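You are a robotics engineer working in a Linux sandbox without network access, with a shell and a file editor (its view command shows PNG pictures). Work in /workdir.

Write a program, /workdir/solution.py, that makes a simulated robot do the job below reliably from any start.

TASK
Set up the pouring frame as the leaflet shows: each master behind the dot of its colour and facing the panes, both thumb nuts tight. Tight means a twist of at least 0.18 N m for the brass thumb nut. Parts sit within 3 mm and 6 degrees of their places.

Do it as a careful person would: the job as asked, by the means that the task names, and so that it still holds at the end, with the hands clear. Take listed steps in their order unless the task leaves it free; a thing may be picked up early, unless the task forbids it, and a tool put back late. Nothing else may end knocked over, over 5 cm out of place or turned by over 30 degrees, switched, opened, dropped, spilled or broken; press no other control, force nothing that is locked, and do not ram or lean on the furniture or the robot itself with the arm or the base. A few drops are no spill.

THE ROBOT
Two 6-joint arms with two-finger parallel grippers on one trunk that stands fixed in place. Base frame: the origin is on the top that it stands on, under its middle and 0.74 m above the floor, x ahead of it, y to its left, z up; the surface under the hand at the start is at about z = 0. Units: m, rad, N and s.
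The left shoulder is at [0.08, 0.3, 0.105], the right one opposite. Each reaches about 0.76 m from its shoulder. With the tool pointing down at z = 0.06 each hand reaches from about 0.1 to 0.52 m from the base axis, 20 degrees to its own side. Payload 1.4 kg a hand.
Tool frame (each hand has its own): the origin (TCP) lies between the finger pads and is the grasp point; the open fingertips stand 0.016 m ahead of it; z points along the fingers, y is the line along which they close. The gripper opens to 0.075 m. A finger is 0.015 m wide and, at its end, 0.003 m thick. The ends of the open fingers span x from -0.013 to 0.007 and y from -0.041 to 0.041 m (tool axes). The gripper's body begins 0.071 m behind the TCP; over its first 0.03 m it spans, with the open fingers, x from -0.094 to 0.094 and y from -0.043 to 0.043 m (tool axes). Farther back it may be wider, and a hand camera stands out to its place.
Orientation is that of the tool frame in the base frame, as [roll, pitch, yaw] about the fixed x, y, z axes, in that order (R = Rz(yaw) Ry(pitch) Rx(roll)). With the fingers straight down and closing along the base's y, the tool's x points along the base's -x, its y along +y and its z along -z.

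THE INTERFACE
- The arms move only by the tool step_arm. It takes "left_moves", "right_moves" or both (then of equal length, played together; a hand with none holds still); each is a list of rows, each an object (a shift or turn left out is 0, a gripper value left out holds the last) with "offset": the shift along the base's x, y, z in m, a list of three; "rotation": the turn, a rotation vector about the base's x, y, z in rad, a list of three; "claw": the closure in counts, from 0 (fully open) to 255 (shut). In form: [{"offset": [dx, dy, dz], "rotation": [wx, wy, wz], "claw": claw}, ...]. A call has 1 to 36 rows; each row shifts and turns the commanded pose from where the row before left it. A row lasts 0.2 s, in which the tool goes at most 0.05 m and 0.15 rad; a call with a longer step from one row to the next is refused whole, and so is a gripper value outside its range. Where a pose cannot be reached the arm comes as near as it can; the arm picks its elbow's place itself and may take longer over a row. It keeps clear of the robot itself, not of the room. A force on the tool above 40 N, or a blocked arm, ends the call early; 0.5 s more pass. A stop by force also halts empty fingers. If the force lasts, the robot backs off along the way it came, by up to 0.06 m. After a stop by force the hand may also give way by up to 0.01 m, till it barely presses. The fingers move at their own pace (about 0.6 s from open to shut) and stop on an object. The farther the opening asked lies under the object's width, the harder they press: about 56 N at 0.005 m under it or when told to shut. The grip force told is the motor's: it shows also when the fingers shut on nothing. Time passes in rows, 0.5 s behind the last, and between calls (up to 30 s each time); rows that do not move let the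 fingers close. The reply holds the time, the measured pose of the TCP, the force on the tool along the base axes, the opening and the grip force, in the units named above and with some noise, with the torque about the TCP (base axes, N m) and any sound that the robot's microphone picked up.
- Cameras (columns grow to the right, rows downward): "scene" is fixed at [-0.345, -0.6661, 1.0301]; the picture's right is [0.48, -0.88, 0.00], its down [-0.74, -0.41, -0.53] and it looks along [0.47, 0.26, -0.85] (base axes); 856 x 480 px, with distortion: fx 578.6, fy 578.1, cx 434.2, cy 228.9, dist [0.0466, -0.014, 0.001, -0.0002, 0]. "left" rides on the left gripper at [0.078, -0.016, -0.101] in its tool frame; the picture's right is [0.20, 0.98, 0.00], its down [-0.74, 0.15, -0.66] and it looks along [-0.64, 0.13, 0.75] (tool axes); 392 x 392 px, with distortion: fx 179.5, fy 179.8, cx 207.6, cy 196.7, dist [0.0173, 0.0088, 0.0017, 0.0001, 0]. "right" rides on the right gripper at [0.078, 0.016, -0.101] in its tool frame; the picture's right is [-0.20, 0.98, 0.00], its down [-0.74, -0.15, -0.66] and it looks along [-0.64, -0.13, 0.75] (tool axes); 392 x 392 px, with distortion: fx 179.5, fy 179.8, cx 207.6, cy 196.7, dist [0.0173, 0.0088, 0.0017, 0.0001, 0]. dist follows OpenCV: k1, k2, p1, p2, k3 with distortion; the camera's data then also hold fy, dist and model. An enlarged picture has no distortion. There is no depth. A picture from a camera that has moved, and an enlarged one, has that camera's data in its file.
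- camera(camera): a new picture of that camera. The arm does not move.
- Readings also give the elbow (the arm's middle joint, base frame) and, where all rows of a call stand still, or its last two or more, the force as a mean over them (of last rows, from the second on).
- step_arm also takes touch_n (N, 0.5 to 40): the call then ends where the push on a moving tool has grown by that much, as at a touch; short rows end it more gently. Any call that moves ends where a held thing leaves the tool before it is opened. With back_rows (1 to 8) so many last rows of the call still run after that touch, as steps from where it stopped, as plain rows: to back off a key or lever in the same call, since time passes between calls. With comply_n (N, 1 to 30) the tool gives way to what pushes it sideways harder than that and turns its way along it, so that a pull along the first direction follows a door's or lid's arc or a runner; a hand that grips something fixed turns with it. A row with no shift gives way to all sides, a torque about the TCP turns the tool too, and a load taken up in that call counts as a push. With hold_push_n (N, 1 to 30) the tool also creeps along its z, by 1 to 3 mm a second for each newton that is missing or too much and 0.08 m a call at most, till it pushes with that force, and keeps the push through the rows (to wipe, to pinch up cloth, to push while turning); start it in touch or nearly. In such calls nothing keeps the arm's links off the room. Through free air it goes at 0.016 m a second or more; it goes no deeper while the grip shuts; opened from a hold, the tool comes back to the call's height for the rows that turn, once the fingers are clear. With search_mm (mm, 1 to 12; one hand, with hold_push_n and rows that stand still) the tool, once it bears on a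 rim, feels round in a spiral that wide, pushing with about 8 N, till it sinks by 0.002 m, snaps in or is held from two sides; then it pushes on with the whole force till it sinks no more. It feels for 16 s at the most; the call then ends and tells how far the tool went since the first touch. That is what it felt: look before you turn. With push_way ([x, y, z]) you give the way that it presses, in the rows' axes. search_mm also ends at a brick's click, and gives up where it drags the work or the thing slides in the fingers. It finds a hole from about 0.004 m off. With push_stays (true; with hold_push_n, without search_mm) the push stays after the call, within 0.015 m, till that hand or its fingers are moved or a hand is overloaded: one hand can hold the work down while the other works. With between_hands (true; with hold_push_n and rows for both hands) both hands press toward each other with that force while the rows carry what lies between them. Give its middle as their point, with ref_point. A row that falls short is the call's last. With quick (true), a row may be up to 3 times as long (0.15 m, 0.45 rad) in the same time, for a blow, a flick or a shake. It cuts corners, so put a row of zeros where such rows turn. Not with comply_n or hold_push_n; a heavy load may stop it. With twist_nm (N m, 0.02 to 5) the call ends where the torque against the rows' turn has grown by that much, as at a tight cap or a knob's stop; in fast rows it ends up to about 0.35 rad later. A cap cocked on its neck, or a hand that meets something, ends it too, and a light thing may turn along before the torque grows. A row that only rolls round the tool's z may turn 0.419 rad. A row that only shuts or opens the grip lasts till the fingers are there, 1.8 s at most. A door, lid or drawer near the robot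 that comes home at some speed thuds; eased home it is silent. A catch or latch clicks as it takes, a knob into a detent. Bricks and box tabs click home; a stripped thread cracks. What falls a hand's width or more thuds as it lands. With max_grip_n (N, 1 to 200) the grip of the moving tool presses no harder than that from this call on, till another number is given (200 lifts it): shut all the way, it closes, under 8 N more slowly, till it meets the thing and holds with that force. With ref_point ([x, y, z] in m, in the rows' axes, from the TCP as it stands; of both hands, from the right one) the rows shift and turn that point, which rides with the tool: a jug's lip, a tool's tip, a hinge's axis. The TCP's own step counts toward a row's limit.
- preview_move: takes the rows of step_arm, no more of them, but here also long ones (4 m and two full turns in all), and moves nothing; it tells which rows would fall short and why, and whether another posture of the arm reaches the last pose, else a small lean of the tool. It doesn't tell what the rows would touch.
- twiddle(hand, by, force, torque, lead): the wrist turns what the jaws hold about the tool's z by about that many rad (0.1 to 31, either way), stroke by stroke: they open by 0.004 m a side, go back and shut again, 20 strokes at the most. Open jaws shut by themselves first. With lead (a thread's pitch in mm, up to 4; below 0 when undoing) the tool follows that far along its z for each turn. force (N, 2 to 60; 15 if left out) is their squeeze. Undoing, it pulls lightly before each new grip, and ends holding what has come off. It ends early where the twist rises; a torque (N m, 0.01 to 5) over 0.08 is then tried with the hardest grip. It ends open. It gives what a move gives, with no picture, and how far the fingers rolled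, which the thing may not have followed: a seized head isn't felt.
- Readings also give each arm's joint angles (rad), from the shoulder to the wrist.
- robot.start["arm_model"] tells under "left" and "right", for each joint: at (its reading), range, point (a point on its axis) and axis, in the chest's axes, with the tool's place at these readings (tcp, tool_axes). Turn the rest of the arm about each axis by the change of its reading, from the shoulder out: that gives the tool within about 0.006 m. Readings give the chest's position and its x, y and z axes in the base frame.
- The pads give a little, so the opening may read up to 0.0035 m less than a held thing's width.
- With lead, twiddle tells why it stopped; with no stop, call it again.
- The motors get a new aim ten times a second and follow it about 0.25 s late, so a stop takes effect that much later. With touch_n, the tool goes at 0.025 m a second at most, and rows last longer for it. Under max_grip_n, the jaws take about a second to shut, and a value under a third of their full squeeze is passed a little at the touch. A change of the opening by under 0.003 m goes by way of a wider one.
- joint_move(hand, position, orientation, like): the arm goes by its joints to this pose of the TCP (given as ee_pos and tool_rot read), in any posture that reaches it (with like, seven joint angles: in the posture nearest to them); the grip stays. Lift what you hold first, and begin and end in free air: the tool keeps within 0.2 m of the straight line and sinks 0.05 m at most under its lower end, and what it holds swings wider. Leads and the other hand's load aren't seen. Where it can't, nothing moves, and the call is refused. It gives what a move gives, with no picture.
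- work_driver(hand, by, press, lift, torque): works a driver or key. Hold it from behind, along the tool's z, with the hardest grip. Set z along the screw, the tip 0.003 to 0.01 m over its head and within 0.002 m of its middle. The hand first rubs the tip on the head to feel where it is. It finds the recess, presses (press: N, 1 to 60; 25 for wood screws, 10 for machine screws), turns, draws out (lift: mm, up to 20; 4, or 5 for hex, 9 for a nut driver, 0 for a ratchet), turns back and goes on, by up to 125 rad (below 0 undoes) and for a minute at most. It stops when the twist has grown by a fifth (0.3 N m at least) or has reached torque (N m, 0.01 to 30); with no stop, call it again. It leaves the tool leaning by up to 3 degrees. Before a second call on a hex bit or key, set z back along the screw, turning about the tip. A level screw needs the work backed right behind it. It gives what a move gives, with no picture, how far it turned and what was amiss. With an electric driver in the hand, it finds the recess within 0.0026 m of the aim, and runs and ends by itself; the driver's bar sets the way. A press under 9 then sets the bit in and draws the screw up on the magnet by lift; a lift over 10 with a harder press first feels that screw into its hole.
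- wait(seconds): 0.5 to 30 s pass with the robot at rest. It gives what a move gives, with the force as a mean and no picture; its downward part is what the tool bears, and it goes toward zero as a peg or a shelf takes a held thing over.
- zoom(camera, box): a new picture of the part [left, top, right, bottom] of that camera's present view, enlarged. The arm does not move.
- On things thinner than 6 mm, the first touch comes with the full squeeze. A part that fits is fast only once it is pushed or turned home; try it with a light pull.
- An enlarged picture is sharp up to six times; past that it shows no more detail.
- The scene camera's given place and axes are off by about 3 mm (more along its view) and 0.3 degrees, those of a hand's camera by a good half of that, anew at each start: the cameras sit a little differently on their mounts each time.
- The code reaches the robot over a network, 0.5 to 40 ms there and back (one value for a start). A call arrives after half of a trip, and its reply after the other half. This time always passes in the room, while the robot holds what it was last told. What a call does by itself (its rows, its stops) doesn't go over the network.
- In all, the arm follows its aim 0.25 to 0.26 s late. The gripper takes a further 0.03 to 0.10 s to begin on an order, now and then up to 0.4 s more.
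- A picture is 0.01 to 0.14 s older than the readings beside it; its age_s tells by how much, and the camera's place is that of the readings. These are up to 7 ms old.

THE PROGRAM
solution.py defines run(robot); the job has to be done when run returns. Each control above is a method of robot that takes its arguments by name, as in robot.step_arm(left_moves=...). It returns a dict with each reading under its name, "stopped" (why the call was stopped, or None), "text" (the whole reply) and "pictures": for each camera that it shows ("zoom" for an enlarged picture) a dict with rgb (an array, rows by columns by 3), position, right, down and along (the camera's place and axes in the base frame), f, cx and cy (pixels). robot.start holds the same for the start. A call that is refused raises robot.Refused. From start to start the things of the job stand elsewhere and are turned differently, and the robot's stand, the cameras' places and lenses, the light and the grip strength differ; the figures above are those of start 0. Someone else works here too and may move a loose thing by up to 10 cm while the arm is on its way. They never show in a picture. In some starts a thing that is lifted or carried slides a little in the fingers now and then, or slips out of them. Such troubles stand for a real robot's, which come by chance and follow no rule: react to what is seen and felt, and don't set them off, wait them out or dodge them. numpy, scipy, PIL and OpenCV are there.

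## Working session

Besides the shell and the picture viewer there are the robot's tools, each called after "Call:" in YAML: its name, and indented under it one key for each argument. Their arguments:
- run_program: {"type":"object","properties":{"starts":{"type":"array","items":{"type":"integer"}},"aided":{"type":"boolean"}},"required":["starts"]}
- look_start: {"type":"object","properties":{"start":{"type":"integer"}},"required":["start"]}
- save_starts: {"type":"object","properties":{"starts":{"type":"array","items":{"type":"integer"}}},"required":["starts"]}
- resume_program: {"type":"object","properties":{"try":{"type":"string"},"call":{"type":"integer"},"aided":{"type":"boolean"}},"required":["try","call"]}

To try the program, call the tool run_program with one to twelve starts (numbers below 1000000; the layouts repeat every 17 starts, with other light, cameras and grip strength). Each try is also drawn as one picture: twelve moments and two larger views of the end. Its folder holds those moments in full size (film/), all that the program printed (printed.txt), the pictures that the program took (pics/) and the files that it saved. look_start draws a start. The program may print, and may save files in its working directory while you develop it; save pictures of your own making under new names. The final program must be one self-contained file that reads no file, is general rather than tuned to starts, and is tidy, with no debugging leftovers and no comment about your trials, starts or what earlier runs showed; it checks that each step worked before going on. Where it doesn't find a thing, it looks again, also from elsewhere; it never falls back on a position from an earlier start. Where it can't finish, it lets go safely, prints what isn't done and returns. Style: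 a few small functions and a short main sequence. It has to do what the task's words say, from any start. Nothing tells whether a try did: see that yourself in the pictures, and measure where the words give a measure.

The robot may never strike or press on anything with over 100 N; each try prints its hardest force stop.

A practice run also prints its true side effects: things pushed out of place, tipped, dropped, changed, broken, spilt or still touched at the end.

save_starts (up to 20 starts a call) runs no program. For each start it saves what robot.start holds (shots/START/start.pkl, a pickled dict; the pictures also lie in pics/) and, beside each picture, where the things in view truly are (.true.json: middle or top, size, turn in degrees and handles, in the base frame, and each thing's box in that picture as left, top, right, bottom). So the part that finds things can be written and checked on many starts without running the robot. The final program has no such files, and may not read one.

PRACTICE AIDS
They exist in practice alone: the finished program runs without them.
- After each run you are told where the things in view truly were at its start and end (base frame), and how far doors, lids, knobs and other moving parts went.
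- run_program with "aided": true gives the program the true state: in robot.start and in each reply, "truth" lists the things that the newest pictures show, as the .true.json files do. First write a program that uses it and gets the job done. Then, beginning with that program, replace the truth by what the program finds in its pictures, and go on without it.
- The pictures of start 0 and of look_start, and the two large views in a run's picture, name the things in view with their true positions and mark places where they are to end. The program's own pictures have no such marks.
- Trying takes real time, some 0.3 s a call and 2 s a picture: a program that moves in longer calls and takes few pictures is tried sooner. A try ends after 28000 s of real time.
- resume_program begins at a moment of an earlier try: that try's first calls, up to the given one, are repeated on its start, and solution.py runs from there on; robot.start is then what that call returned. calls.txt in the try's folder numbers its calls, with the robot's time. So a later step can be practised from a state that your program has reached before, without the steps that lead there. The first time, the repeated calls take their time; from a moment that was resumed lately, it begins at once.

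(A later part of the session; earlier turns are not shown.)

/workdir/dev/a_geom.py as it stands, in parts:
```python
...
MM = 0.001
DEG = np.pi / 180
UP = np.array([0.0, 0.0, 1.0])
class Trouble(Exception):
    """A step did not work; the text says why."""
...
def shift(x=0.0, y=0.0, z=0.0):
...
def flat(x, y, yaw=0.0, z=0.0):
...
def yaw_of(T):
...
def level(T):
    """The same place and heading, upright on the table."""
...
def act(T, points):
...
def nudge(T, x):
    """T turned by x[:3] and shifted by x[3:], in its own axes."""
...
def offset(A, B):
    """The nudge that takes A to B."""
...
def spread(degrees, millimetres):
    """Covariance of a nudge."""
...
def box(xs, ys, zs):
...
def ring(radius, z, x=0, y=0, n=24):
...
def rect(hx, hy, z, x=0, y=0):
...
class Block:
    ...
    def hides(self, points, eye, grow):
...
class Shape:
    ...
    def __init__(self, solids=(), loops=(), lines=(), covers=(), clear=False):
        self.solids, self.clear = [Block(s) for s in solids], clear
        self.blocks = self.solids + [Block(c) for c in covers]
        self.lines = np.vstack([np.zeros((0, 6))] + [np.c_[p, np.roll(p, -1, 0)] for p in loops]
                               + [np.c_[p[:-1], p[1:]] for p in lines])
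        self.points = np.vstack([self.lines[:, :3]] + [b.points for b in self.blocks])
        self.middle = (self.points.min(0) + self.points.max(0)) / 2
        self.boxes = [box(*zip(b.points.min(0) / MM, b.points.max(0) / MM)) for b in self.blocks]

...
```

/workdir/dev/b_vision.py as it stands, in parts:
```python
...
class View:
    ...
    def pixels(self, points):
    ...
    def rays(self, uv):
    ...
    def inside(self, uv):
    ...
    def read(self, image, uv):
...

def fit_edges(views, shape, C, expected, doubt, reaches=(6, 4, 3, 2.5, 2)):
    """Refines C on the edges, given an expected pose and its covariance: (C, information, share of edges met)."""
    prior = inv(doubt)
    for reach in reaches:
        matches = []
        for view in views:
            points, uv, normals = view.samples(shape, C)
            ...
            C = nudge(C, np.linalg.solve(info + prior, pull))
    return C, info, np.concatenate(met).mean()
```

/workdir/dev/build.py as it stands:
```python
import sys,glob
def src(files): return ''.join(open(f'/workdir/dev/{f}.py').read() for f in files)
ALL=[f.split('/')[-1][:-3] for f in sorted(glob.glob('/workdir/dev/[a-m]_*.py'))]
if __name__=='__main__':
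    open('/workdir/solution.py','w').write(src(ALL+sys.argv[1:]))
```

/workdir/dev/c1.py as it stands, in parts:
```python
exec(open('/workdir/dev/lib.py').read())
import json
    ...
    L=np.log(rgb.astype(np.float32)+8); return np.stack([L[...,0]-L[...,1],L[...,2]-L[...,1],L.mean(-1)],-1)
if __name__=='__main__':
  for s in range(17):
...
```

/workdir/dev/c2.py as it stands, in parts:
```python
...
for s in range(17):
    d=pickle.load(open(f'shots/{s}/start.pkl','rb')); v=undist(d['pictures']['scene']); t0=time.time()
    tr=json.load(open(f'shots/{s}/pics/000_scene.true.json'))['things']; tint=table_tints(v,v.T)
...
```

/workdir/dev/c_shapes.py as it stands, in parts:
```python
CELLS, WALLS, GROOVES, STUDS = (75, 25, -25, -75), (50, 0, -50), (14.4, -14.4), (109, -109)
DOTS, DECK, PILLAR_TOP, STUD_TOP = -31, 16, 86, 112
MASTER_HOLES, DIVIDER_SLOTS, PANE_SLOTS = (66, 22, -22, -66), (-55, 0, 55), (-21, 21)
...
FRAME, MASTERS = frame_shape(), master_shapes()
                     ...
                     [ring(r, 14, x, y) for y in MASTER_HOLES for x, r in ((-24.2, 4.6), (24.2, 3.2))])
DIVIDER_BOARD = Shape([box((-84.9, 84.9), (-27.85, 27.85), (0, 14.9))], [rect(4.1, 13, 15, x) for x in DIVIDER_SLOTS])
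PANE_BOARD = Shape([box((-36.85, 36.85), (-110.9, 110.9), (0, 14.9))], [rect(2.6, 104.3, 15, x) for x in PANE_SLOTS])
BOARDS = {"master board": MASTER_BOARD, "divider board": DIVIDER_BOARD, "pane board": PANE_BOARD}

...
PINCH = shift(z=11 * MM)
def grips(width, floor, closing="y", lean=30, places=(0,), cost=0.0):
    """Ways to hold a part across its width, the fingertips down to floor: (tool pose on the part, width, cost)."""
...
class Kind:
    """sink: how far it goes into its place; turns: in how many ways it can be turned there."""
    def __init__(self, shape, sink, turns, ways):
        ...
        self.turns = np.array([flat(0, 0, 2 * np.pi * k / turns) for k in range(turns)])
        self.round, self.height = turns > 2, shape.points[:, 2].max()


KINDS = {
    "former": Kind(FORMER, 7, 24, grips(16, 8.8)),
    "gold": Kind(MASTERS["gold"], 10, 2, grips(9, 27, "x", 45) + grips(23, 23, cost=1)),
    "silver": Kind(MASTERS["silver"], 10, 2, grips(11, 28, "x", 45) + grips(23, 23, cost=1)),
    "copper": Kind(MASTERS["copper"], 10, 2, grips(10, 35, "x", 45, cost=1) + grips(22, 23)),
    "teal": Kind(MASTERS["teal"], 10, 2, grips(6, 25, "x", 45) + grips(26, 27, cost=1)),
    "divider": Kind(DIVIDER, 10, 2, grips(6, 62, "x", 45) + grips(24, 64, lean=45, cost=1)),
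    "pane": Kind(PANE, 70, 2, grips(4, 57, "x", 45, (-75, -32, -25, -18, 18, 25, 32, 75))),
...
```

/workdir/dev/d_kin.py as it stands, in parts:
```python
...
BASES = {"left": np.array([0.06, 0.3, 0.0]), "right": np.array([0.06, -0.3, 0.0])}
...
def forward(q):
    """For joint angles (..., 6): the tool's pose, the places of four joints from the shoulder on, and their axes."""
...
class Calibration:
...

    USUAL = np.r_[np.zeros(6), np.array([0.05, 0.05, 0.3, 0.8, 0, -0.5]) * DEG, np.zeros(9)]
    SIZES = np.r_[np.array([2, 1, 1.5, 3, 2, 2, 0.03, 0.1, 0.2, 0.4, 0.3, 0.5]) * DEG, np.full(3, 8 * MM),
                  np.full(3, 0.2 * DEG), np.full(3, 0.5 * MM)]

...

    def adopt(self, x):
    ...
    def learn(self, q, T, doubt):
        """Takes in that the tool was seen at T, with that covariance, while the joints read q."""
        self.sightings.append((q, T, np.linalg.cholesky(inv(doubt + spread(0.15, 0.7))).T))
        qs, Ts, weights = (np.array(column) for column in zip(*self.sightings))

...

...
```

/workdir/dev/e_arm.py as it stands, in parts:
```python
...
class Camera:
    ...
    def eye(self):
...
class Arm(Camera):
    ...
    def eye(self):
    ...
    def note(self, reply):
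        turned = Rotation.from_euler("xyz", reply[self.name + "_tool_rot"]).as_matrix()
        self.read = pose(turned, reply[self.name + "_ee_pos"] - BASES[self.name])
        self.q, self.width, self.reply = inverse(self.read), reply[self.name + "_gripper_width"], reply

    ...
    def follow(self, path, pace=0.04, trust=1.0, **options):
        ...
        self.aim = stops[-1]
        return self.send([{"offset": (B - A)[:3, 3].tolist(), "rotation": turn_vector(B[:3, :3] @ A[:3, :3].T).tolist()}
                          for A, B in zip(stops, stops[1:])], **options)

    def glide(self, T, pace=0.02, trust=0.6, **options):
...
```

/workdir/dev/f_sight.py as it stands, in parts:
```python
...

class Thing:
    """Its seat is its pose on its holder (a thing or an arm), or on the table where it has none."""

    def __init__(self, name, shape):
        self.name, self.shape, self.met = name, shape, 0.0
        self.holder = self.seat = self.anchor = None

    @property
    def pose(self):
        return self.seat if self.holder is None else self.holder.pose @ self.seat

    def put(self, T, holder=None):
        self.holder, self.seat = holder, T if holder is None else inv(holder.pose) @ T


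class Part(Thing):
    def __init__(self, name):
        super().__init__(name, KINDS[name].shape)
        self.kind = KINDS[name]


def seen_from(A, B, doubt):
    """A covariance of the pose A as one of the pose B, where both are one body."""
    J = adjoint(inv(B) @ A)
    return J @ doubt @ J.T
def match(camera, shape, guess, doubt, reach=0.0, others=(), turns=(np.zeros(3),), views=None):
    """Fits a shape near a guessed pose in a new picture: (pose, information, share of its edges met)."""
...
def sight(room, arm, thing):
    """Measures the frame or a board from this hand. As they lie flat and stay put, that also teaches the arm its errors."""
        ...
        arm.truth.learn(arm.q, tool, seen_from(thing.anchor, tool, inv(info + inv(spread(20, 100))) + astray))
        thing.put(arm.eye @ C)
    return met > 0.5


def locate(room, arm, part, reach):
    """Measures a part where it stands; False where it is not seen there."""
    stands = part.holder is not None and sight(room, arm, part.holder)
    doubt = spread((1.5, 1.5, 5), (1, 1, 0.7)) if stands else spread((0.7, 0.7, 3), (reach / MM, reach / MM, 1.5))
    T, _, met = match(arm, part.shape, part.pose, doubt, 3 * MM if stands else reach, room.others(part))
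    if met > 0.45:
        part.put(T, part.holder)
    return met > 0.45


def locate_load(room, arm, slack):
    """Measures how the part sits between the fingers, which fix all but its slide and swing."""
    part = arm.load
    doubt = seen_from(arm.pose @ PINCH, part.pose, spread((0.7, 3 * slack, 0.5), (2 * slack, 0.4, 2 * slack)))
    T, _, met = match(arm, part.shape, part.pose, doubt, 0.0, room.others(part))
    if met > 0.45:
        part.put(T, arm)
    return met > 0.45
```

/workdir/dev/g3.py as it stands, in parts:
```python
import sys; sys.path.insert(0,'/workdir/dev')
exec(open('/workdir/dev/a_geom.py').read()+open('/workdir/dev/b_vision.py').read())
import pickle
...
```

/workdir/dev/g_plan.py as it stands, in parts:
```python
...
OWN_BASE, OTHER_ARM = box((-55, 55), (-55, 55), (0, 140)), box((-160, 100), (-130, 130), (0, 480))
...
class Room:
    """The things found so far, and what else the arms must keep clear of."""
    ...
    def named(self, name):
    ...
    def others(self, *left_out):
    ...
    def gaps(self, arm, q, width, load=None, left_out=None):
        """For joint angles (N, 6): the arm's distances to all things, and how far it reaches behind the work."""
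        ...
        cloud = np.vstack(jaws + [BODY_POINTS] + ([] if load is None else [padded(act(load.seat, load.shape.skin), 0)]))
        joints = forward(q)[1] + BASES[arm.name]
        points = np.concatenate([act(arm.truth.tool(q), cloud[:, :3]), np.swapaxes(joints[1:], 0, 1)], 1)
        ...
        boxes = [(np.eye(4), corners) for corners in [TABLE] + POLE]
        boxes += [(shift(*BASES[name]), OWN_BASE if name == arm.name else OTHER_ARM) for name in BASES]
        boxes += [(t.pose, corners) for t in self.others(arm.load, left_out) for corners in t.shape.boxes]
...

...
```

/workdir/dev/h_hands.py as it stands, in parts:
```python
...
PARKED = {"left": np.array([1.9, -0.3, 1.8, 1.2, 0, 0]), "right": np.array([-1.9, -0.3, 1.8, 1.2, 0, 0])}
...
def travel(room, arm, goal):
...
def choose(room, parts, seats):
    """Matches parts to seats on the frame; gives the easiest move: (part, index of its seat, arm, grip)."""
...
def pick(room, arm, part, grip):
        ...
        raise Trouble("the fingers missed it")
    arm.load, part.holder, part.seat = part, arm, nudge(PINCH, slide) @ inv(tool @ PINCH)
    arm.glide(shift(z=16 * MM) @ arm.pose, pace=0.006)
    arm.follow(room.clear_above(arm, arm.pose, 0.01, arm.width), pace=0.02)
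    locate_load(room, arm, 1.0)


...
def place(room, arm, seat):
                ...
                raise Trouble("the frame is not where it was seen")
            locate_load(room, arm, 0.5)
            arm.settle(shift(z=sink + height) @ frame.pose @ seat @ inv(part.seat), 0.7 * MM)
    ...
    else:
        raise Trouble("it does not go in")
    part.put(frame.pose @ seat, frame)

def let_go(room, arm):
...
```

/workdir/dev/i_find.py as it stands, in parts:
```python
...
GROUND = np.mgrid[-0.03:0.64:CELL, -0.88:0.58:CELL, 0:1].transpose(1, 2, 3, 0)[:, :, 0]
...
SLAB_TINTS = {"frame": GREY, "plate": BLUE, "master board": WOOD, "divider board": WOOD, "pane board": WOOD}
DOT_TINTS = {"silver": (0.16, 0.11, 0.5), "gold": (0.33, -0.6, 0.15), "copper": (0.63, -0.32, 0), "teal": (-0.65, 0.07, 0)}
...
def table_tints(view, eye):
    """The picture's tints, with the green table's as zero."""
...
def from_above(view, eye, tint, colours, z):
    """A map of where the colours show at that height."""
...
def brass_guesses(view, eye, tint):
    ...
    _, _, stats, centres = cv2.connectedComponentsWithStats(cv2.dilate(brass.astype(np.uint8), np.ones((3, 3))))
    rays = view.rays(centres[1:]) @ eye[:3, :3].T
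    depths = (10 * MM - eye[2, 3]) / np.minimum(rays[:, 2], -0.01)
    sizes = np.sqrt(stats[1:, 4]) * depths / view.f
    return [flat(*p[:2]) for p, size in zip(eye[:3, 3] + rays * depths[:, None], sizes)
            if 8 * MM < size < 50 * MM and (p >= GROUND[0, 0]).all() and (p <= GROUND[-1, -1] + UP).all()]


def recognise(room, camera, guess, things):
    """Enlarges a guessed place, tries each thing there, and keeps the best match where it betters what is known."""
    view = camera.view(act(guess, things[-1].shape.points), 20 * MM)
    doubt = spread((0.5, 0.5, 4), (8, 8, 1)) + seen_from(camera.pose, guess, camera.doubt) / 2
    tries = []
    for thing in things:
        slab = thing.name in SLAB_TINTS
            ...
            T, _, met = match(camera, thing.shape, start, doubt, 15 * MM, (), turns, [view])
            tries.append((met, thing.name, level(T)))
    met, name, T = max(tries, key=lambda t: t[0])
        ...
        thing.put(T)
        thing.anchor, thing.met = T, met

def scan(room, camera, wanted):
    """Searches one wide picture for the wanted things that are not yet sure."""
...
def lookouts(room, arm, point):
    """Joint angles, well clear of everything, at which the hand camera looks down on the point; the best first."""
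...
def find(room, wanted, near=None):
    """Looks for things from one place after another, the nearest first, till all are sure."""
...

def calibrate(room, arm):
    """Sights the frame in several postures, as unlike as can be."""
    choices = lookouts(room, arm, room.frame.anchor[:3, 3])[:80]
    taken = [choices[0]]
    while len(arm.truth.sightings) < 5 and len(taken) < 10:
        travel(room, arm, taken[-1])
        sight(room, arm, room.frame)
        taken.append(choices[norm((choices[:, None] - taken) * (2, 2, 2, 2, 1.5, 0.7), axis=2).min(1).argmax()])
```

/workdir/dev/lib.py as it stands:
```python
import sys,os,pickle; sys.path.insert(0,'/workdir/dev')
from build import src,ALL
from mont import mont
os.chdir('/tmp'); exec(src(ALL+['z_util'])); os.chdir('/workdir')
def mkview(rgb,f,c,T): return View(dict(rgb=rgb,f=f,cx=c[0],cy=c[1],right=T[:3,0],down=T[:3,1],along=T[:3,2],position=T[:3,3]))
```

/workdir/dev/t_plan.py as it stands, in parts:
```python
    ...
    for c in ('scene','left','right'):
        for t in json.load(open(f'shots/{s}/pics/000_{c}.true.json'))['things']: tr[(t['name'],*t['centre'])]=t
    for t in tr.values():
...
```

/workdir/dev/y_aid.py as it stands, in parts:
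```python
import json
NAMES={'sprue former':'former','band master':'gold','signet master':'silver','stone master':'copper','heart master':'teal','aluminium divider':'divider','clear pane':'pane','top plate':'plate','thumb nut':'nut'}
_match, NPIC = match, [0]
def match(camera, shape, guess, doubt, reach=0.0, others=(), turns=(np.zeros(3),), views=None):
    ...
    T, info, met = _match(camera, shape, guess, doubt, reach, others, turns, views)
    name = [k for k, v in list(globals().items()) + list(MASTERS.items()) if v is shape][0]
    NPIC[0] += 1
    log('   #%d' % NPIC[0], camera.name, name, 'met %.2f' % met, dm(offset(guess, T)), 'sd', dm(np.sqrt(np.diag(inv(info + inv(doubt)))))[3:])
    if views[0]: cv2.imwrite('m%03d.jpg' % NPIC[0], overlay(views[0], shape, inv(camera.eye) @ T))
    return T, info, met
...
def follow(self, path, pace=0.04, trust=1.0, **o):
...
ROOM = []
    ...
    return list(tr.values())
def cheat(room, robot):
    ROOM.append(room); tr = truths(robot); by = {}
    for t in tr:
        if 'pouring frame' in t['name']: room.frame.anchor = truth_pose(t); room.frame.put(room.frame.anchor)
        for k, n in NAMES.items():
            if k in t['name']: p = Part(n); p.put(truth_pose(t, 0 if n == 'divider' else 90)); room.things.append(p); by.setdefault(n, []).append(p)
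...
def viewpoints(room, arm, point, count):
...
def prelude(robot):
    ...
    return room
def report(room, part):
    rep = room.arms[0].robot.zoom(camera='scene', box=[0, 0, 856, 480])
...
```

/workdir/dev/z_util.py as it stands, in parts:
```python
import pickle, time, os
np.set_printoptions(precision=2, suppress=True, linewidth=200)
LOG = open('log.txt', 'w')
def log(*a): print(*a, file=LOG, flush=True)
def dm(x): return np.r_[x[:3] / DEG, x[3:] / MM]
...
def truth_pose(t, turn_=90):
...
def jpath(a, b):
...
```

View /workdir/dev/v/a.jpg

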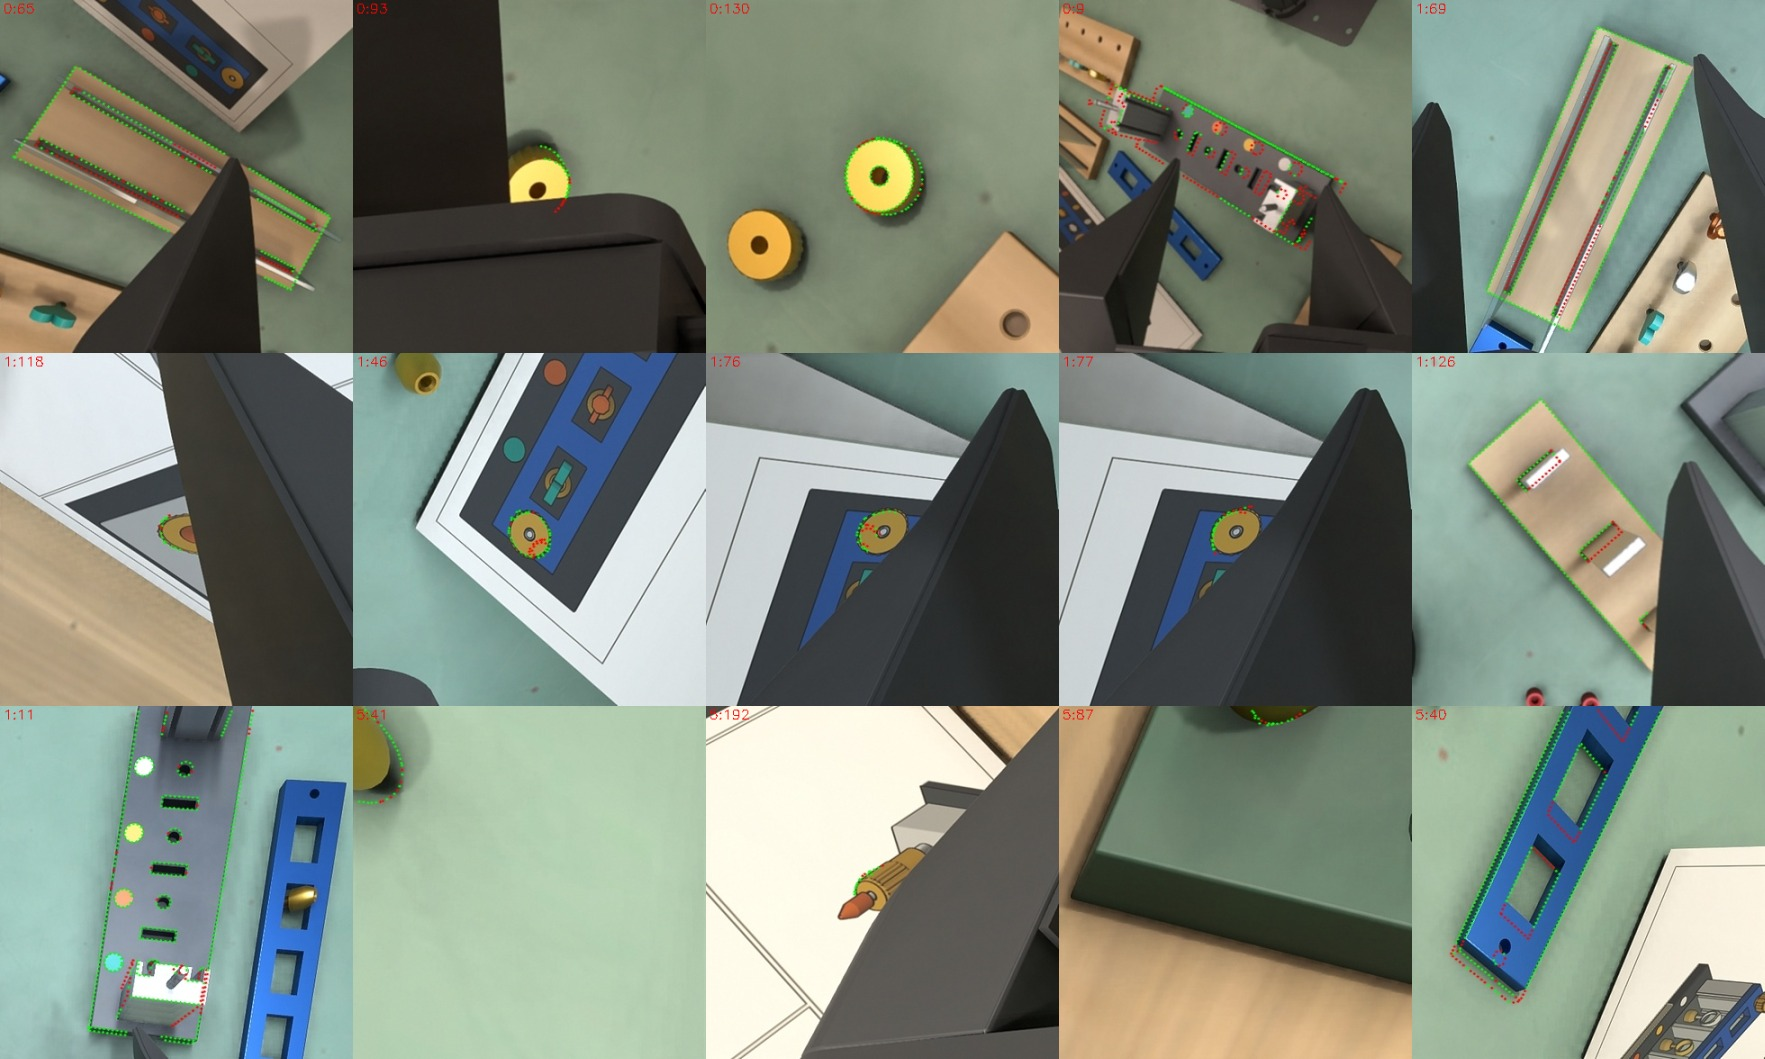

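```bash
cd /workdir/dev; python3 - <<'E'
s=open('b_vision.py').read()
s=s.replace('''reaches=(6, 4, 3, 2.5, 2)):
    """Refines C on the edges, given an expected pose and its covariance: (C, information, share of edges met)."""''','''reaches=(8, 6, 4, 3, 2.5, 2)):
    """Refines C on the edges, given an expected pose and its covariance: (C, information, share of edges met).

    In that share, the edges across a long thing count as much as those along it."""''')
s=s.replace('''    return C, info, np.concatenate(met).mean()''','''    normals = np.vstack([m[3] for m in matches])
    shares = (normals @ np.linalg.eigh(normals.T @ normals)[1]) ** 2 + 0.02
    return C, info, (np.concatenate(met) @ shares / shares.sum(0)).mean()''')
open('b_vision.py','w').write(s)

s=open('c_shapes.py').read()
s=s.replace('''[rect(4.1, 13, 15, x) for x in DIVIDER_SLOTS])''','''[rect(4.1, 13, 15, x) for x in DIVIDER_SLOTS],
                      covers=[box((x - 3.5, x + 3.5), (-12.5, 12.5), (14, 84)) for x in DIVIDER_SLOTS])''')
s=s.replace(''', [rect(2.6, 104.3, 15, x) for x in PANE_SLOTS])''',')')
s=s.replace('''grips(6, 62, "x", 45) + grips(24, 64, lean=45, cost=1)''','''grips(6, 62, "x", 45) + grips(24, 64, lean=45, cost=8)''')
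s=s.replace('Kind(MASTERS["gold"], 10','Kind(MASTERS["gold"], 9').replace('Kind(MASTERS["silver"], 10','Kind(MASTERS["silver"], 9').replace('Kind(MASTERS["copper"], 10','Kind(MASTERS["copper"], 9').replace('Kind(MASTERS["teal"], 10','Kind(MASTERS["teal"], 9')
s=s.replace("grips(16, 8.8)","grips(16, 9.3)")
open('c_shapes.py','w').write(s)

s=open('a_geom.py').read()
s=s.replace("for b in self.blocks]\n\n    @functools","for b in (self.blocks if len(self.blocks) != 4 else self.solids)]\n\n    @functools")
open('a_geom.py','w').write(s)

s=open('f_sight.py').read()
a=s.index('class Thing'); b=s.index('class Part')
s=s[:a]+'''class Thing:
    """Its seat is its last measured pose on its holder (a thing, an arm, or None for the table), its anchor the
    seat that it should have, and met how well it matched when it was found."""

    def __init__(self, name, shape):
        self.name, self.shape, self.met = name, shape, 0.0
        self.holder = self.seat = self.anchor = None

    @property
    def ground(self):
        return np.eye(4) if self.holder is None else self.holder.pose

    @property
    def pose(self):
        return self.ground @ self.seat

    def put(self, seat, holder=None):
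        self.holder, self.seat, self.anchor = holder, seat, seat

    def seen_at(self, T):
        self.seat = inv(self.ground) @ T


'''+s[b:]
s=s.replace("thing.put(arm.eye @ C)","thing.seen_at(arm.eye @ C)")
a=s.index('def locate(')
s=s[:a]+'''def locate(room, arm, part, reach):
    """Measures a part where it stands; False where it is not seen there."""
    if part.holder and not sight(room, arm, part.holder):
        return False
    doubt = part.kind.play if part.holder else spread((0.7, 0.7, 3), (reach / MM, reach / MM, 1.5))
    T, _, met = match(arm, part.shape, part.ground @ part.anchor, doubt, 0 if part.holder else reach, room.others(part))
    if met > 0.45:
        part.seen_at(T)
        part.anchor = part.anchor if part.holder else level(T)
    return met > 0.45


def locate_load(room, arm):
    """Measures how the part sits between the fingers, which fix all but its slide and swing."""
    part = arm.load
    guess = arm.pose @ part.anchor
    doubt = seen_from(arm.pose @ PINCH, guess, spread((0.7, 2, 0.5), (1.5, 0.4, 1.5)))
    T, _, met = match(arm, part.shape, guess, doubt, 0.0, room.others(part))
    if met > 0.45:
        part.seen_at(T)
    return met > 0.45
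'''
open('f_sight.py','w').write(s)

s=open('c_shapes.py').read()
s=s.replace('''        self.round, self.height = turns > 2, shape.points[:, 2].max()
''','''        self.round, self.height = turns > 2, shape.points[:, 2].max()
        self.play = spread((1.5, 1.5, 5), 0.7) if self.height < 0.05 else spread((0.7, 1.5, 0.4), (0.5, 1, 0.5))
''')
open('c_shapes.py','w').write(s)

s=open('h_hands.py').read()
s=s.replace("    arm.load, part.holder, part.seat = part, arm, nudge(PINCH, slide) @ inv(tool @ PINCH)\n","    arm.load = part\n    part.put(nudge(PINCH, slide) @ inv(tool @ PINCH), arm)\n")
s=s.replace("locate_load(room, arm, 1.0)","locate_load(room, arm)").replace("locate_load(room, arm, 0.5)","locate_load(room, arm)")
s=s.replace("part.put(frame.pose @ seat, frame)","part.put(seat, frame)")
open('h_hands.py','w').write(s)

s=open('g_plan.py').read()
s=s.replace("joints = forward(q)[1] + BASES[arm.name]","joints = act(arm.truth.stand, forward(q)[1])")
s=s.replace("boxes += [(shift(*BASES[name]), OWN_BASE if name == arm.name else OTHER_ARM) for name in BASES]","boxes += [(a.truth.stand, OWN_BASE if a is arm else OTHER_ARM) for a in self.arms]")
open('g_plan.py','w').write(s)

s=open('d_kin.py').read()
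s=s.replace("np.array([2, 1, 1.5, 3, 2, 2, 0.03, 0.1, 0.2, 0.4, 0.3, 0.5]) * DEG, np.full(3, 8 * MM),","np.array([3, 1, 1.5, 3, 2, 2, 0.03, 0.1, 0.2, 0.4, 0.3, 0.5]) * DEG, np.array([20, 20, 8]) * MM,")
s=s.replace('''        qs, Ts, weights = (np''','''        self.refit()

    def refit(self):
        qs, Ts, weights = (np''')
open('d_kin.py','w').write(s)

s=open('i_find.py').read()
s=s.replace('''    rays = view.rays(centres[1:]) @ eye[:3, :3].T
''','''    rays = view.rays(centres[1:]) @ eye[:3, :3].T
    table = from_above(view, eye, tint, [(0, 0, -0.2)], 0)
''')
s=s.replace('''    return [flat(*p[:2]) for p, size in zip(eye[:3, 3] + rays * depths[:, None], sizes)
            if 8 * MM < size < 50 * MM and (p >= GROUND[0, 0]).all() and (p <= GROUND[-1, -1] + UP).all()]''','''    return [flat(*p[:2]) for p, size in zip(eye[:3, 3] + rays * depths[:, None], sizes)
            if 8 * MM < size < 50 * MM and table[norm(GROUND - p, axis=2) < 40 * MM].sum() > 150]''')
s=s.replace('''            tries.append((met, thing.name, level(T)))''','''            tries.append((met * min(1, 1.25 * share_in_view(view, thing.shape, inv(camera.eye) @ T)), thing.name, level(T)))''')
s=s.replace('''    view = camera.view(act(guess, things[-1].shape.points), 20 * MM)
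''','''    view = camera.view(act(guess, things[-1].shape.points), 20 * MM)
    if view is None:
        return
''')
s=s.replace('''        thing.anchor, thing.met = T, met''','''        thing.met = met''')
s=s.replace('''def recognise(''','''def share_in_view(view, shape, C):
    """The share of a shape that is in the picture and not behind anything."""
    points = act(C, shape.skin)
    seen = view.inside(view.pixels(points))
    for other, D, grow in view.screens:
        for block in other.blocks:
            seen &= ~block.hides(act(inv(D), points), inv(D)[:3, 3], grow)
    return seen.mean()


def recognise(''')
a=s.index('def calibrate')
s=s[:a]+'''def calibrate(room, arm):
    """Sights the frame in several postures, as unlike as can be."""
    frame, taken = room.frame, [lookouts(room, arm, room.frame.anchor[:3, 3])[0]]
    while len(arm.truth.sightings) < 6 and len(taken) < 12:
        travel(room, arm, taken[-1])
        if not arm.truth.sightings:
            anchor, frame.met = frame.anchor, 0.0
            scan(room, arm, [frame])
            if frame.met:
                arm.truth.learn(arm.q, anchor @ inv(frame.pose) @ arm.pose, spread(4, 25))
            frame.put(anchor)
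        sight(room, arm, frame)
        choices = lookouts(room, arm, frame.anchor[:3, 3])[:80]
        taken.append(choices[norm((choices[:, None] - taken) * (2, 2, 2, 2, 1.5, 0.7), axis=2).min(1).argmax()])
    frame.met = 1.0


def recentre(room):
    """Corrects the frame's place so that, measured from it, the arms stand where they are known to."""
    left, right = (arm.truth.stand[:3, 3] for arm in room.arms)
    change = shift(BASES["left"][0]) @ inv(flat(*(left + right)[:2] / 2, np.arctan2(*(left - right)[:2] * (-1, 1))))
    room.frame.put(change @ room.frame.anchor)
    for arm in room.arms:
        arm.truth.sightings = [(q, change @ T, weight) for q, T, weight in arm.truth.sightings]
        arm.truth.refit()


def colours_on(room, thing, patches):
    """Which of the four colours each of four patches of points on the thing has."""
    arm = min(room.arms, key=lambda a: norm(thing.pose[:3, 3] - BASES[a.name]))
    for q in lookouts(room, arm, thing.pose[:3, 3])[:60:10]:
        travel(room, arm, q)
        if sight(room, arm, thing):
            view = arm.view(act(thing.pose, thing.shape.points), 30 * MM)
            uv = view.pixels(act(inv(arm.eye) @ thing.pose, patches))
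            seen = np.median(view.read(table_tints(view, arm.eye), uv), 1)
            unlike = norm((seen[:, None] - list(DOT_TINTS.values())) * (1, 0.6, 0.1), axis=2)
            order = linear_sum_assignment(unlike)[1]
            if unlike[range(4), order].max() < 0.3:
                return [list(DOT_TINTS)[k] for k in order]
    raise Trouble("the colours on the %s are not clear" % thing.name)


def survey(room):
    """Finds all things; gives the colours of the frame's dots."""
    scan(room, room.scene, [room.frame])
    find(room, [room.frame])
    if room.frame.seat is None:
        raise Trouble("the frame is not found")
    for arm in room.arms[::-1]:
        calibrate(room, arm)
    recentre(room)
    dots = colours_on(room, room.frame, np.array([ring(3, DECK, DOTS, y) for y in CELLS]))
    find(room, [t for t in room.things if t.name in SLAB_TINTS or t.name in ("former", "nut")])
    room.back = max(act(t.pose, t.shape.points)[:, 0].max() for t in room.others() if t.name in SLAB_TINTS) + 0.02
    for name, slots, z in (("divider", DIVIDER_SLOTS, 4), ("pane", PANE_SLOTS, 5)):
        for part, x in zip(room.named(name), slots):
            part.put(shift(x * MM, 0, z * MM), room.named(name + " board")[0])
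    board, seats = room.named("master board")[0], [shift(24.2 * MM, y * MM, 5 * MM) for y in MASTER_HOLES]
    crown = box((-1, 1), (-4, -2, 0, 2, 4), (36, 38))
    for name, seat in zip(colours_on(room, board, np.array([act(seat, crown) for seat in seats])), seats):
        room.named(name)[0].put(seat, board)
    return dots
'''
open('i_find.py','w').write(s)

s=open('y_aid.py').read()
a=s.index('def cheat'); b=s.index('HIGH =')
s=s[:a]+s[b:]
s=s.replace('''    cheat(room, robot)
    for a in room.arms:
        for q in viewpoints(room, a, room.frame.pose[:3, 3] + UP * .03, 5):
            travel(room, a, q); sight(room, a, room.frame)
    return room''','''    ROOM.append(room); room.dots = survey(room); log('DOTS', room.dots, 'time', room.arms[0].reply['time_s'])
    for t in room.things: log('  found', t.name, '%.2f' % t.met, None if t.seat is None else t.pose[:3, 3] * 1e3)
    save(room, 'survey')
    return room
def save(room, tag):
    st = dict(things=[(t.name, t.met, None if t.holder is None else (t.holder.name), t.seat, t.anchor) for t in room.things], back=room.back, dots=room.dots,
              arms=[(a.truth.sightings, a.truth.x, a.mount, a.aim) for a in room.arms], calls=CALLS[0])
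    pickle.dump(st, open(f'state_{tag}.pkl', 'wb')); log('SAVED', tag, 'at call', CALLS[0], 't', max(a.reply['time_s'] for a in room.arms))
def load(robot, path):
    st = pickle.load(open(path, 'rb'))
    if 'scene' not in robot.start['pictures'] or 'left' not in robot.start['pictures'] or 'right' not in robot.start['pictures']:
        robot.start['pictures'].update(pickle.load(open(path.rsplit('/', 1)[0] + '/start_pics.pkl', 'rb')))
    room = Room(robot); ROOM.append(room); room.back, room.dots = st['back'], st['dots']
    for t, (n, met, h, seat, anchor) in zip(room.things, st['things']):
        t.met, t.seat, t.anchor = met, seat, anchor; t.holder = None if h is None else [x for x in room.things + room.arms if x.name == h][0]
        if t.holder in room.arms: t.holder.load = t
    for a, (si, x, m, aim) in zip(room.arms, st['arms']): a.truth.sightings, a.mount, a.aim = si, m, aim; a.truth.adopt(x)
    return room
CALLS = [0]
class Counting:
    def __init__(s, r): s.r, s.start, s.Refused = r, r.start, r.Refused; pickle.dump(r.start.get('pictures'), open('start_pics.pkl', 'wb'))
    def __getattr__(s, n):
        def f(**k): CALLS[0] += 1; return getattr(s.r, n)(**k)
        return f''')
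a=s.index('def report')
s=s[:a]+'''def report(room, arm, part):
    tr = arm.robot.zoom(camera=arm.name, box=[0, 0, 392, 392]).get('truth', [])
    for t in tr:
        if 'pouring frame' == t['name']: ROOM.append(truth_pose(t)); log('  frame truth', t['centre'], t['yaw'])
    for t in tr if len(ROOM) > 1 else []:
        p = act(inv(ROOM[-1]), t['centre']) * 1e3
        if any(k in t['name'] and n == part.name for k, n in NAMES.items()) and abs(p[0]) < 45 and abs(p[1]) < 130: log('  truth', t['name'], p, t['yaw'], t['tilt'], t['foot_top_z'])
'''
s=s.replace("    if views[0]: cv2","    if views[0]: pickle.dump((name, cv2.imencode('.png', views[0].rgb)[1], views[0].f, views[0].centre, camera.eye, guess, doubt, reach, turns, [(NAME(a), b) for a, b, _ in views[0].screens], T, met), DUMP); DUMP.flush()\n    if views[0]: cv2")
s=s.replace("    name = [k for k, v in list(globals().items()) + list(MASTERS.items()) if v is shape][0]\n","    name = NAME(shape)\n")
s=s.replace("_match, NPIC","NAME = lambda shape: [k for k, v in list(globals().items()) + list(MASTERS.items()) if v is shape][0]\nDUMP = open('matches.pkl', 'wb')\n_match, NPIC")
open('y_aid.py','w').write(s)
E
grep -n "boxes" a_geom.py
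cat > x2.py <<'E'

def run(robot):
    room = prelude(Counting(robot))
    steps = [('former', [shift(0, y * MM, .009) for y in CELLS])] + [(n, [shift(0, y * MM, .022)]) for n, y in zip(room.dots, CELLS)]
    steps += [('divider', [flat(0, y * MM, np.pi / 2, .006) for y in WALLS]), ('pane', [shift(x * MM, 0, .016) for x in GROOVES]), ('plate', [shift(z=.086)])]
    for name, seats in steps:
        parts = room.named(name)
        while parts and seats:
            part, j, arm, grip = choose(room, parts, seats)
            log('==', name, part.pose[:3, 3], j, arm.name, 'lean %.0f w %.0f' % (np.degrees(np.arccos(-grip[0][2, 2])), grip[1] * 1e3), 't', arm.reply['time_s'])
            pick(room, arm, part, grip); place(room, arm, seats.pop(j)); let_go(room, arm); parts.remove(part)
            locate(room, arm, part, 5 * MM); log('  seat', dm(offset(part.anchor, part.seat))); report(room, arm, part)
        save(room, name)
E
```

```text
164:        self.boxes = [box(*zip(b.points.min(0) / MM, b.points.max(0) / MM)) for b in (self.blocks if len(self.blocks) != 4 else self.solids)]
```

```bash
cd /workdir/dev; python3 - <<'E'
s=open('a_geom.py').read()
s=s.replace("for b in (self.blocks if len(self.blocks) != 4 else self.solids)]","for b in self.blocks]")
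open('a_geom.py','w').write(s)
s=open('c_shapes.py').read()
s=s.replace(''', [rect(4.1, 13, 15, x) for x in DIVIDER_SLOTS],
                      covers=[box((x - 3.5, x + 3.5), (-12.5, 12.5), (14, 84)) for x in DIVIDER_SLOTS])''',')')
open('c_shapes.py','w').write(s)
s=open('y_aid.py').read()
s=s.replace("np.set_print","np.set_print")
open('y_aid.py','w').write(s)
E
grep -n "BOARD =" c_shapes.py
cat > fake.py <<'E'
# offline check of planning only: perfect robot, no pictures
exec(open('/workdir/dev/lib.py').read())
import json,time,glob
NAMES={'sprue former':'former','band master':'gold','signet master':'silver','stone master':'copper','heart master':'teal','aluminium divider':'divider','clear pane':'pane','top plate':'plate','thumb nut':'nut'}
class Fake:
    def __init__(s,start): s.start=start; s.r={k:v for k,v in start.items() if k!='pictures'}; s.r['stopped']=None; s.rows=0
    def step_arm(s,**k):
        for h in BASES:
            for row in k.get(h+'_moves',[]):
                s.rows+=1
                s.r[h+'_ee_pos']=np.array(s.r[h+'_ee_pos'])+row.get('offset',0)
                s.r[h+'_tool_rot']=(Rotation.from_rotvec(row.get('rotation',[0,0,0]))*Rotation.from_euler('xyz',s.r[h+'_tool_rot'])).as_euler('xyz')
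                if 'claw' in row: s.r[h+'_gripper_width']=max(.075*(1-row['claw']/255),s.hold if row['claw']==255 else 0)
        return dict(s.r)
def sight(*a): return True
def locate(*a): return True
def locate_load(*a): return True
def lower(arm,goal): arm.glide(goal@inv(arm.load.seat)); return 0
def world(s):
    robot=Fake(pickle.load(open(f'shots/{s}/start.pkl','rb'))); room=Room(robot); tr={}
    for c in ('scene','left','right'):
        for t in json.load(open(f'shots/{s}/pics/000_{c}.true.json'))['things']: tr[(t['name'],*t['centre'])]=t
    for t in tr.values():
        if 'pouring frame'==t['name']: room.frame.put(truth_pose(t))
        for k,n in NAMES.items():
            if k in t['name'] and not t['tilt']: [p for p in room.named(n) if p.seat is None][0].put(truth_pose(t,0 if n=='divider' else 90))
    mid=lambda ps:flat(*np.mean([p.pose[:2,3] for p in ps],0),yaw_of(ps[0].pose))
    for b,ps,x in (('master board',[room.named(n)[0] for n in MASTERS],-.0242),('divider board',room.named('divider'),0),('pane board',room.named('pane'),0)):
        if all(p.seat is not None for p in ps): room.named(b)[0].put(mid(ps)@shift(x))
    room.back=max(act(t.pose,t.shape.points)[:,0].max() for t in room.others() if t.name in SLAB_TINTS)+.02
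    for a in room.arms: a.follow(jpath(a.q,PARKED[a.name]))
    return robot,room
if __name__=='__main__':
  for s in map(int,sys.argv[1:]):
    robot,room=world(s); t0=time.time(); out=[]
    steps = [('former', [shift(0, y * MM, .009) for y in CELLS])] + [(n, [shift(0, y * MM, .022)]) for n, y in zip(('silver', 'gold', 'copper', 'teal'), CELLS)]
    steps += [('divider', [flat(0, y * MM, np.pi / 2, .006) for y in WALLS]), ('pane', [shift(x * MM, 0, .016) for x in GROOVES]), ('plate', [shift(z=.086)]),('nut',[shift(0,y*MM,.096) for y in STUDS])]
    for name,seats in steps:
        parts=[p for p in room.named(name) if p.seat is not None]; out.append(name[:3])
        while parts and seats:
            try:
                part,j,arm,grip=choose(room,parts,seats); robot.hold=grip[1]; seat=seats.pop(j); parts.remove(part)
            except Trouble as e: out.append('X(%s)'%e); break
            out.append('%s%d/%d'%(arm.name[0].upper(),np.degrees(np.arccos(-grip[0][2,2])),grip[1]*1e3))
            try: pick(room,arm,part,grip); place(room,arm,seat); let_go(room,arm)
            except Trouble as e:
                import traceback; out.append('X(%s @%s)'%(e,[f.name for f in traceback.extract_tb(e.__traceback__)][1:])); arm.load=None; part.put(seat,room.frame); arm.follow(jpath(arm.q,PARKED[arm.name]))
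    print(s,*out,'%.0fs %d rows'%(time.time()-t0,robot.rows),flush=True)
E
cd ..; (OMP_NUM_THREADS=1 python3 dev/fake.py 0 1 2 3 4 5 6 7 8 > /tmp/f1.txt 2>&1 &  OMP_NUM_THREADS=1 python3 dev/fake.py 9 10 11 12 13 14 15 16 > /tmp/f2.txt 2>&1; wait); cat /tmp/f1.txt /tmp/f2.txt
```

```text
44:MASTER_BOARD = Shape([box((-45.9, 45.9), (-90, 90), (0, 13.9))],
46:DIVIDER_BOARD = Shape([box((-84.9, 84.9), (-27.85, 27.85), (0, 14.9))])
47:PANE_BOARD = Shape([box((-36.85, 36.85), (-110.9, 110.9), (0, 14.9))])
0 for R0/16 R0/16 R14/16 X(no grip serves) sil R0/11 gol R7/9 cop R7/22 tea R0/6 div R15/6 R15/6 R7/6 pan R29/4 R22/4 pla R7/44 nut R15/26 20s 1313 rows
1 for R7/16 R22/16 R15/16 sil R29/11 gol R15/9 cop R15/22 tea R7/6 div L15/6 L7/6 L7/6 pan R29/4 R29/4 pla L15/44 nut R15/26 22s 1305 rows
2 for L0/16 L14/16 L14/16 L29/16 sil gol L7/9 cop tea R15/6 div L15/6 L7/6 L7/6 pan L22/4 L29/4 pla L15/44 nut R22/26 L29/26 X(no clear way for the left arm @['place', 'travel', 'move', 'route']) 22s 1317 rows
3 for R0/16 R15/16 R14/16 R22/16 sil R29/11 gol R15/9 cop R15/22 tea R7/6 div L15/6 L15/6 L7/6 pan R22/4 R29/4 pla L15/44 nut R15/26 24s 1437 rows
4 for L0/16 L14/16 L14/16 R22/16 sil L29/11 gol L7/9 cop L29/22 tea R15/6 div L15/6 L15/6 L7/6 pan L22/4 R29/4 pla L7/44 nut R22/26 24s 1588 rows
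5 for L0/16 R0/16 L14/16 R14/16 sil R29/11 gol R15/23 cop R7/22 tea R7/6 div L15/6 L15/6 pan R22/4 R37/4 pla L15/44 nut R14/26 R29/26 23s 1513 rows
6 for L7/16 R7/16 L14/16 R29/16 sil R29/11 gol R15/9 cop R15/22 tea R7/6 div L15/6 L7/6 L7/6 pan R29/4 R29/4 pla L15/44 nut R15/26 23s 1542 rows
7 for R7/16 L14/16 L29/16 R14/16 sil R29/11 gol L15/9 cop R15/10 tea R7/6 div L15/6 L7/6 L7/6 pan R29/4 R29/4 pla L15/44 nut R15/26 24s 1551 rows
8 for L0/16 L7/16 L14/16 L14/16 sil L29/11 gol L7/9 cop R29/10 tea R15/6 div L7/6 L7/6 L7/6 pan L37/4 R22/4 pla L15/44 nut R22/26 20s 1568 rows
9 for L7/16 R7/16 R14/16 R14/16 sil R29/11 gol R15/9 cop R7/22 tea R0/6 div R15/6 R15/6 L15/6 pan R22/4 R22/4 pla R22/44 nut R15/26 24s 1415 rows
10 for L14/16 L29/16 R29/16 R29/16 sil L7/11 gol L7/9 cop L15/10 tea L29/6 div L15/6 L7/6 L0/6 pan L22/4 L29/4 pla L7/44 nut R29/26 25s 1335 rows
11 for L0/16 L14/16 L14/16 R22/16 sil L7/11 gol L15/9 cop L22/22 tea R15/6 div L15/6 L7/6 pan L37/4 L29/4 pla L15/44 nut R22/26 L29/26 24s 1501 rows
12 for L0/16 L0/16 L14/16 L14/16 sil R45/11 gol L15/9 cop R29/22 tea R15/6 div L7/6 L7/6 L0/6 pan R29/4 R37/4 pla L22/44 nut R14/26 25s 1610 rows
13 for R0/16 R0/16 R14/16 R14/16 sil gol R7/9 cop R7/22 tea div R7/6 R15/6 R15/6 pan R22/4 R22/4 pla R15/44 nut R15/26 16s 1163 rows
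14 for R29/16 R22/16 L14/16 R22/16 sil L7/11 gol L7/9 cop R29/22 tea R15/6 div L15/6 L7/6 L0/6 pan L22/4 L37/4 pla L15/44 nut 22s 1325 rows
15 for R7/16 R15/16 R14/16 R14/16 sil R29/11 gol R7/9 cop R7/22 tea R0/6 div L29/6 L22/6 L15/6 pan R22/4 R22/4 pla L22/44 nut R7/26 21s 1575 rows
16 for L15/16 R15/16 L14/16 sil L7/11 gol L7/9 cop L7/22 tea R7/6 div L7/6 L7/6 L0/6 pan L29/4 L37/4 pla L7/44 nut L22/26 R22/26 19s 1345 rows
```

```bash
cd /workdir; python3 - <<'E'
s=open('dev/fake.py').read()
s=s.replace("def world(s):",'''_route=Room.route; OUT=[]
def route(self,arm,goal):
    names=['table','p0','p1','p2','baseL','baseR']+[t.name for t in self.others(arm.load) for _ in t.shape.boxes]+['own']
    try: path=_route(self,arm,goal)
    except Trouble:
        g=self.gaps(arm,np.array([arm.q,goal]),arm.width,arm.load)[0]; OUT.append('FAIL%s%s'%([names[k] for k in g.argmin(1)],g.min(1)*1e3)); raise
    g,b=self.gaps(arm,path,arm.width,arm.load); i,k=np.unravel_index(g.argmin(),g.shape)
    if g.min()<.011: OUT.append('[%s %.0f @%d/%d]'%(names[k],g.min()*1e3,i,len(path)))
    if b.max()>.01: OUT.append('[back %.0f]'%(b.max()*1e3))
    return path
Room.route=route
def world(s):''').replace("out=[]","out=OUT; out.clear()")
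open('dev/fake.py','w').write(s)
E
python3 dev/build.py z_util y_aid x2;  (OMP_NUM_THREADS=1 python3 dev/fake.py 0 2 5 6 7 > /tmp/f1.txt 2>&1 &  OMP_NUM_THREADS=1 python3 dev/fake.py 9 10 12 14 15 > /tmp/f2.txt 2>&1; wait); cat /tmp/f1.txt /tmp/f2.txt
```

```text
0 for R0/16 R0/16 R14/16 X(no grip serves) sil R0/11 gol R7/9 cop R7/22 tea R0/6 div R15/6 R15/6 R7/6 pan R29/4 R22/4 [frame 6 @71/73] pla R7/44 nut R15/26 18s 1313 rows
2 for L0/16 L14/16 [p1 9 @50/51] [p1 10 @0/50] L14/16 L29/16 [frame 9 @54/55] sil gol L7/9 [frame 8 @0/56] cop tea R15/6 [frame 8 @52/54] div L15/6 L7/6 L7/6 pan L22/4 [frame 7 @64/66] L29/4 [frame 9 @40/41] pla L15/44 nut R22/26 L29/26 [baseR 4 @96/98] FAIL['baseR', 'frame'][ 3.98 30.5 ] X(no clear way for the left arm @['place', 'travel', 'move', 'route', 'route']) 19s 1317 rows
5 for L0/16 R0/16 L14/16 R14/16 [frame 11 @76/77] sil R29/11 gol R15/23 cop R7/22 tea R7/6 div L15/6 L15/6 pan R22/4 R37/4 pla L15/44 nut R14/26 R29/26 22s 1513 rows
6 for L7/16 R7/16 [p1 1 @116/126] L14/16 R29/16 sil R29/11 [frame 10 @0/60] gol R15/9 cop R15/22 tea R7/6 div L15/6 L7/6 L7/6 pan R29/4 [frame 9 @36/38] R29/4 pla L15/44 nut R15/26 22s 1542 rows
7 for R7/16 L14/16 L29/16 [back 22] [back 21] R14/16 [back 64] [frame 11 @95/96] [back 64] sil R29/11 gol L15/9 [baseR 8 @97/103] [baseR 7 @3/39] cop R15/10 tea R7/6 div L15/6 L7/6 L7/6 pan R29/4 R29/4 [frame 9 @32/34] pla L15/44 nut R15/26 22s 1551 rows
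9 for L7/16 R7/16 R14/16 R14/16 sil R29/11 [frame 11 @0/60] gol R15/9 cop R7/22 tea R0/6 div R15/6 R15/6 L15/6 pan R22/4 [frame 9 @59/60] R22/4 pla R22/44 nut R15/26 [p2 9 @69/70] 20s 1415 rows
10 for L14/16 L29/16 R29/16 R29/16 [back 24] [back 24] sil L7/11 [frame 2 @0/139] [baseR 7 @119/122] [baseR 7 @2/52] gol L7/9 cop L15/10 [baseR 7 @43/46] [baseR 7 @6/50] tea L29/6 div L15/6 L7/6 L0/6 pan L22/4 [frame 5 @42/44] L29/4 [frame 9 @37/38] pla L7/44 nut R29/26 19s 1335 rows
12 for L0/16 L0/16 L14/16 L14/16 sil R45/11 gol L15/9 [frame 10 @0/113] cop R29/22 tea R15/6 div L7/6 L7/6 L0/6 [gold 11 @45/47] pan R29/4 R37/4 [frame 9 @37/39] pla L22/44 nut R14/26 24s 1610 rows
14 for R29/16 R22/16 L14/16 [back 22] [back 22] R22/16 [p1 1 @115/121] [frame 5 @107/112] sil L7/11 [frame 5 @0/113] gol L7/9 cop R29/22 [baseL 3 @62/69] tea R15/6 [baseL 4 @5/83] div L15/6 L7/6 L0/6 pan L22/4 [frame 7 @60/62] L37/4 [frame 9 @40/41] pla L15/44 nut 20s 1325 rows
15 for R7/16 R15/16 R14/16 R14/16 sil R29/11 [frame 11 @0/87] gol R7/9 cop R7/22 tea R0/6 div L29/6 L22/6 L15/6 pan R22/4 R22/4 pla L22/44 nut R7/26 19s 1575 rows
```

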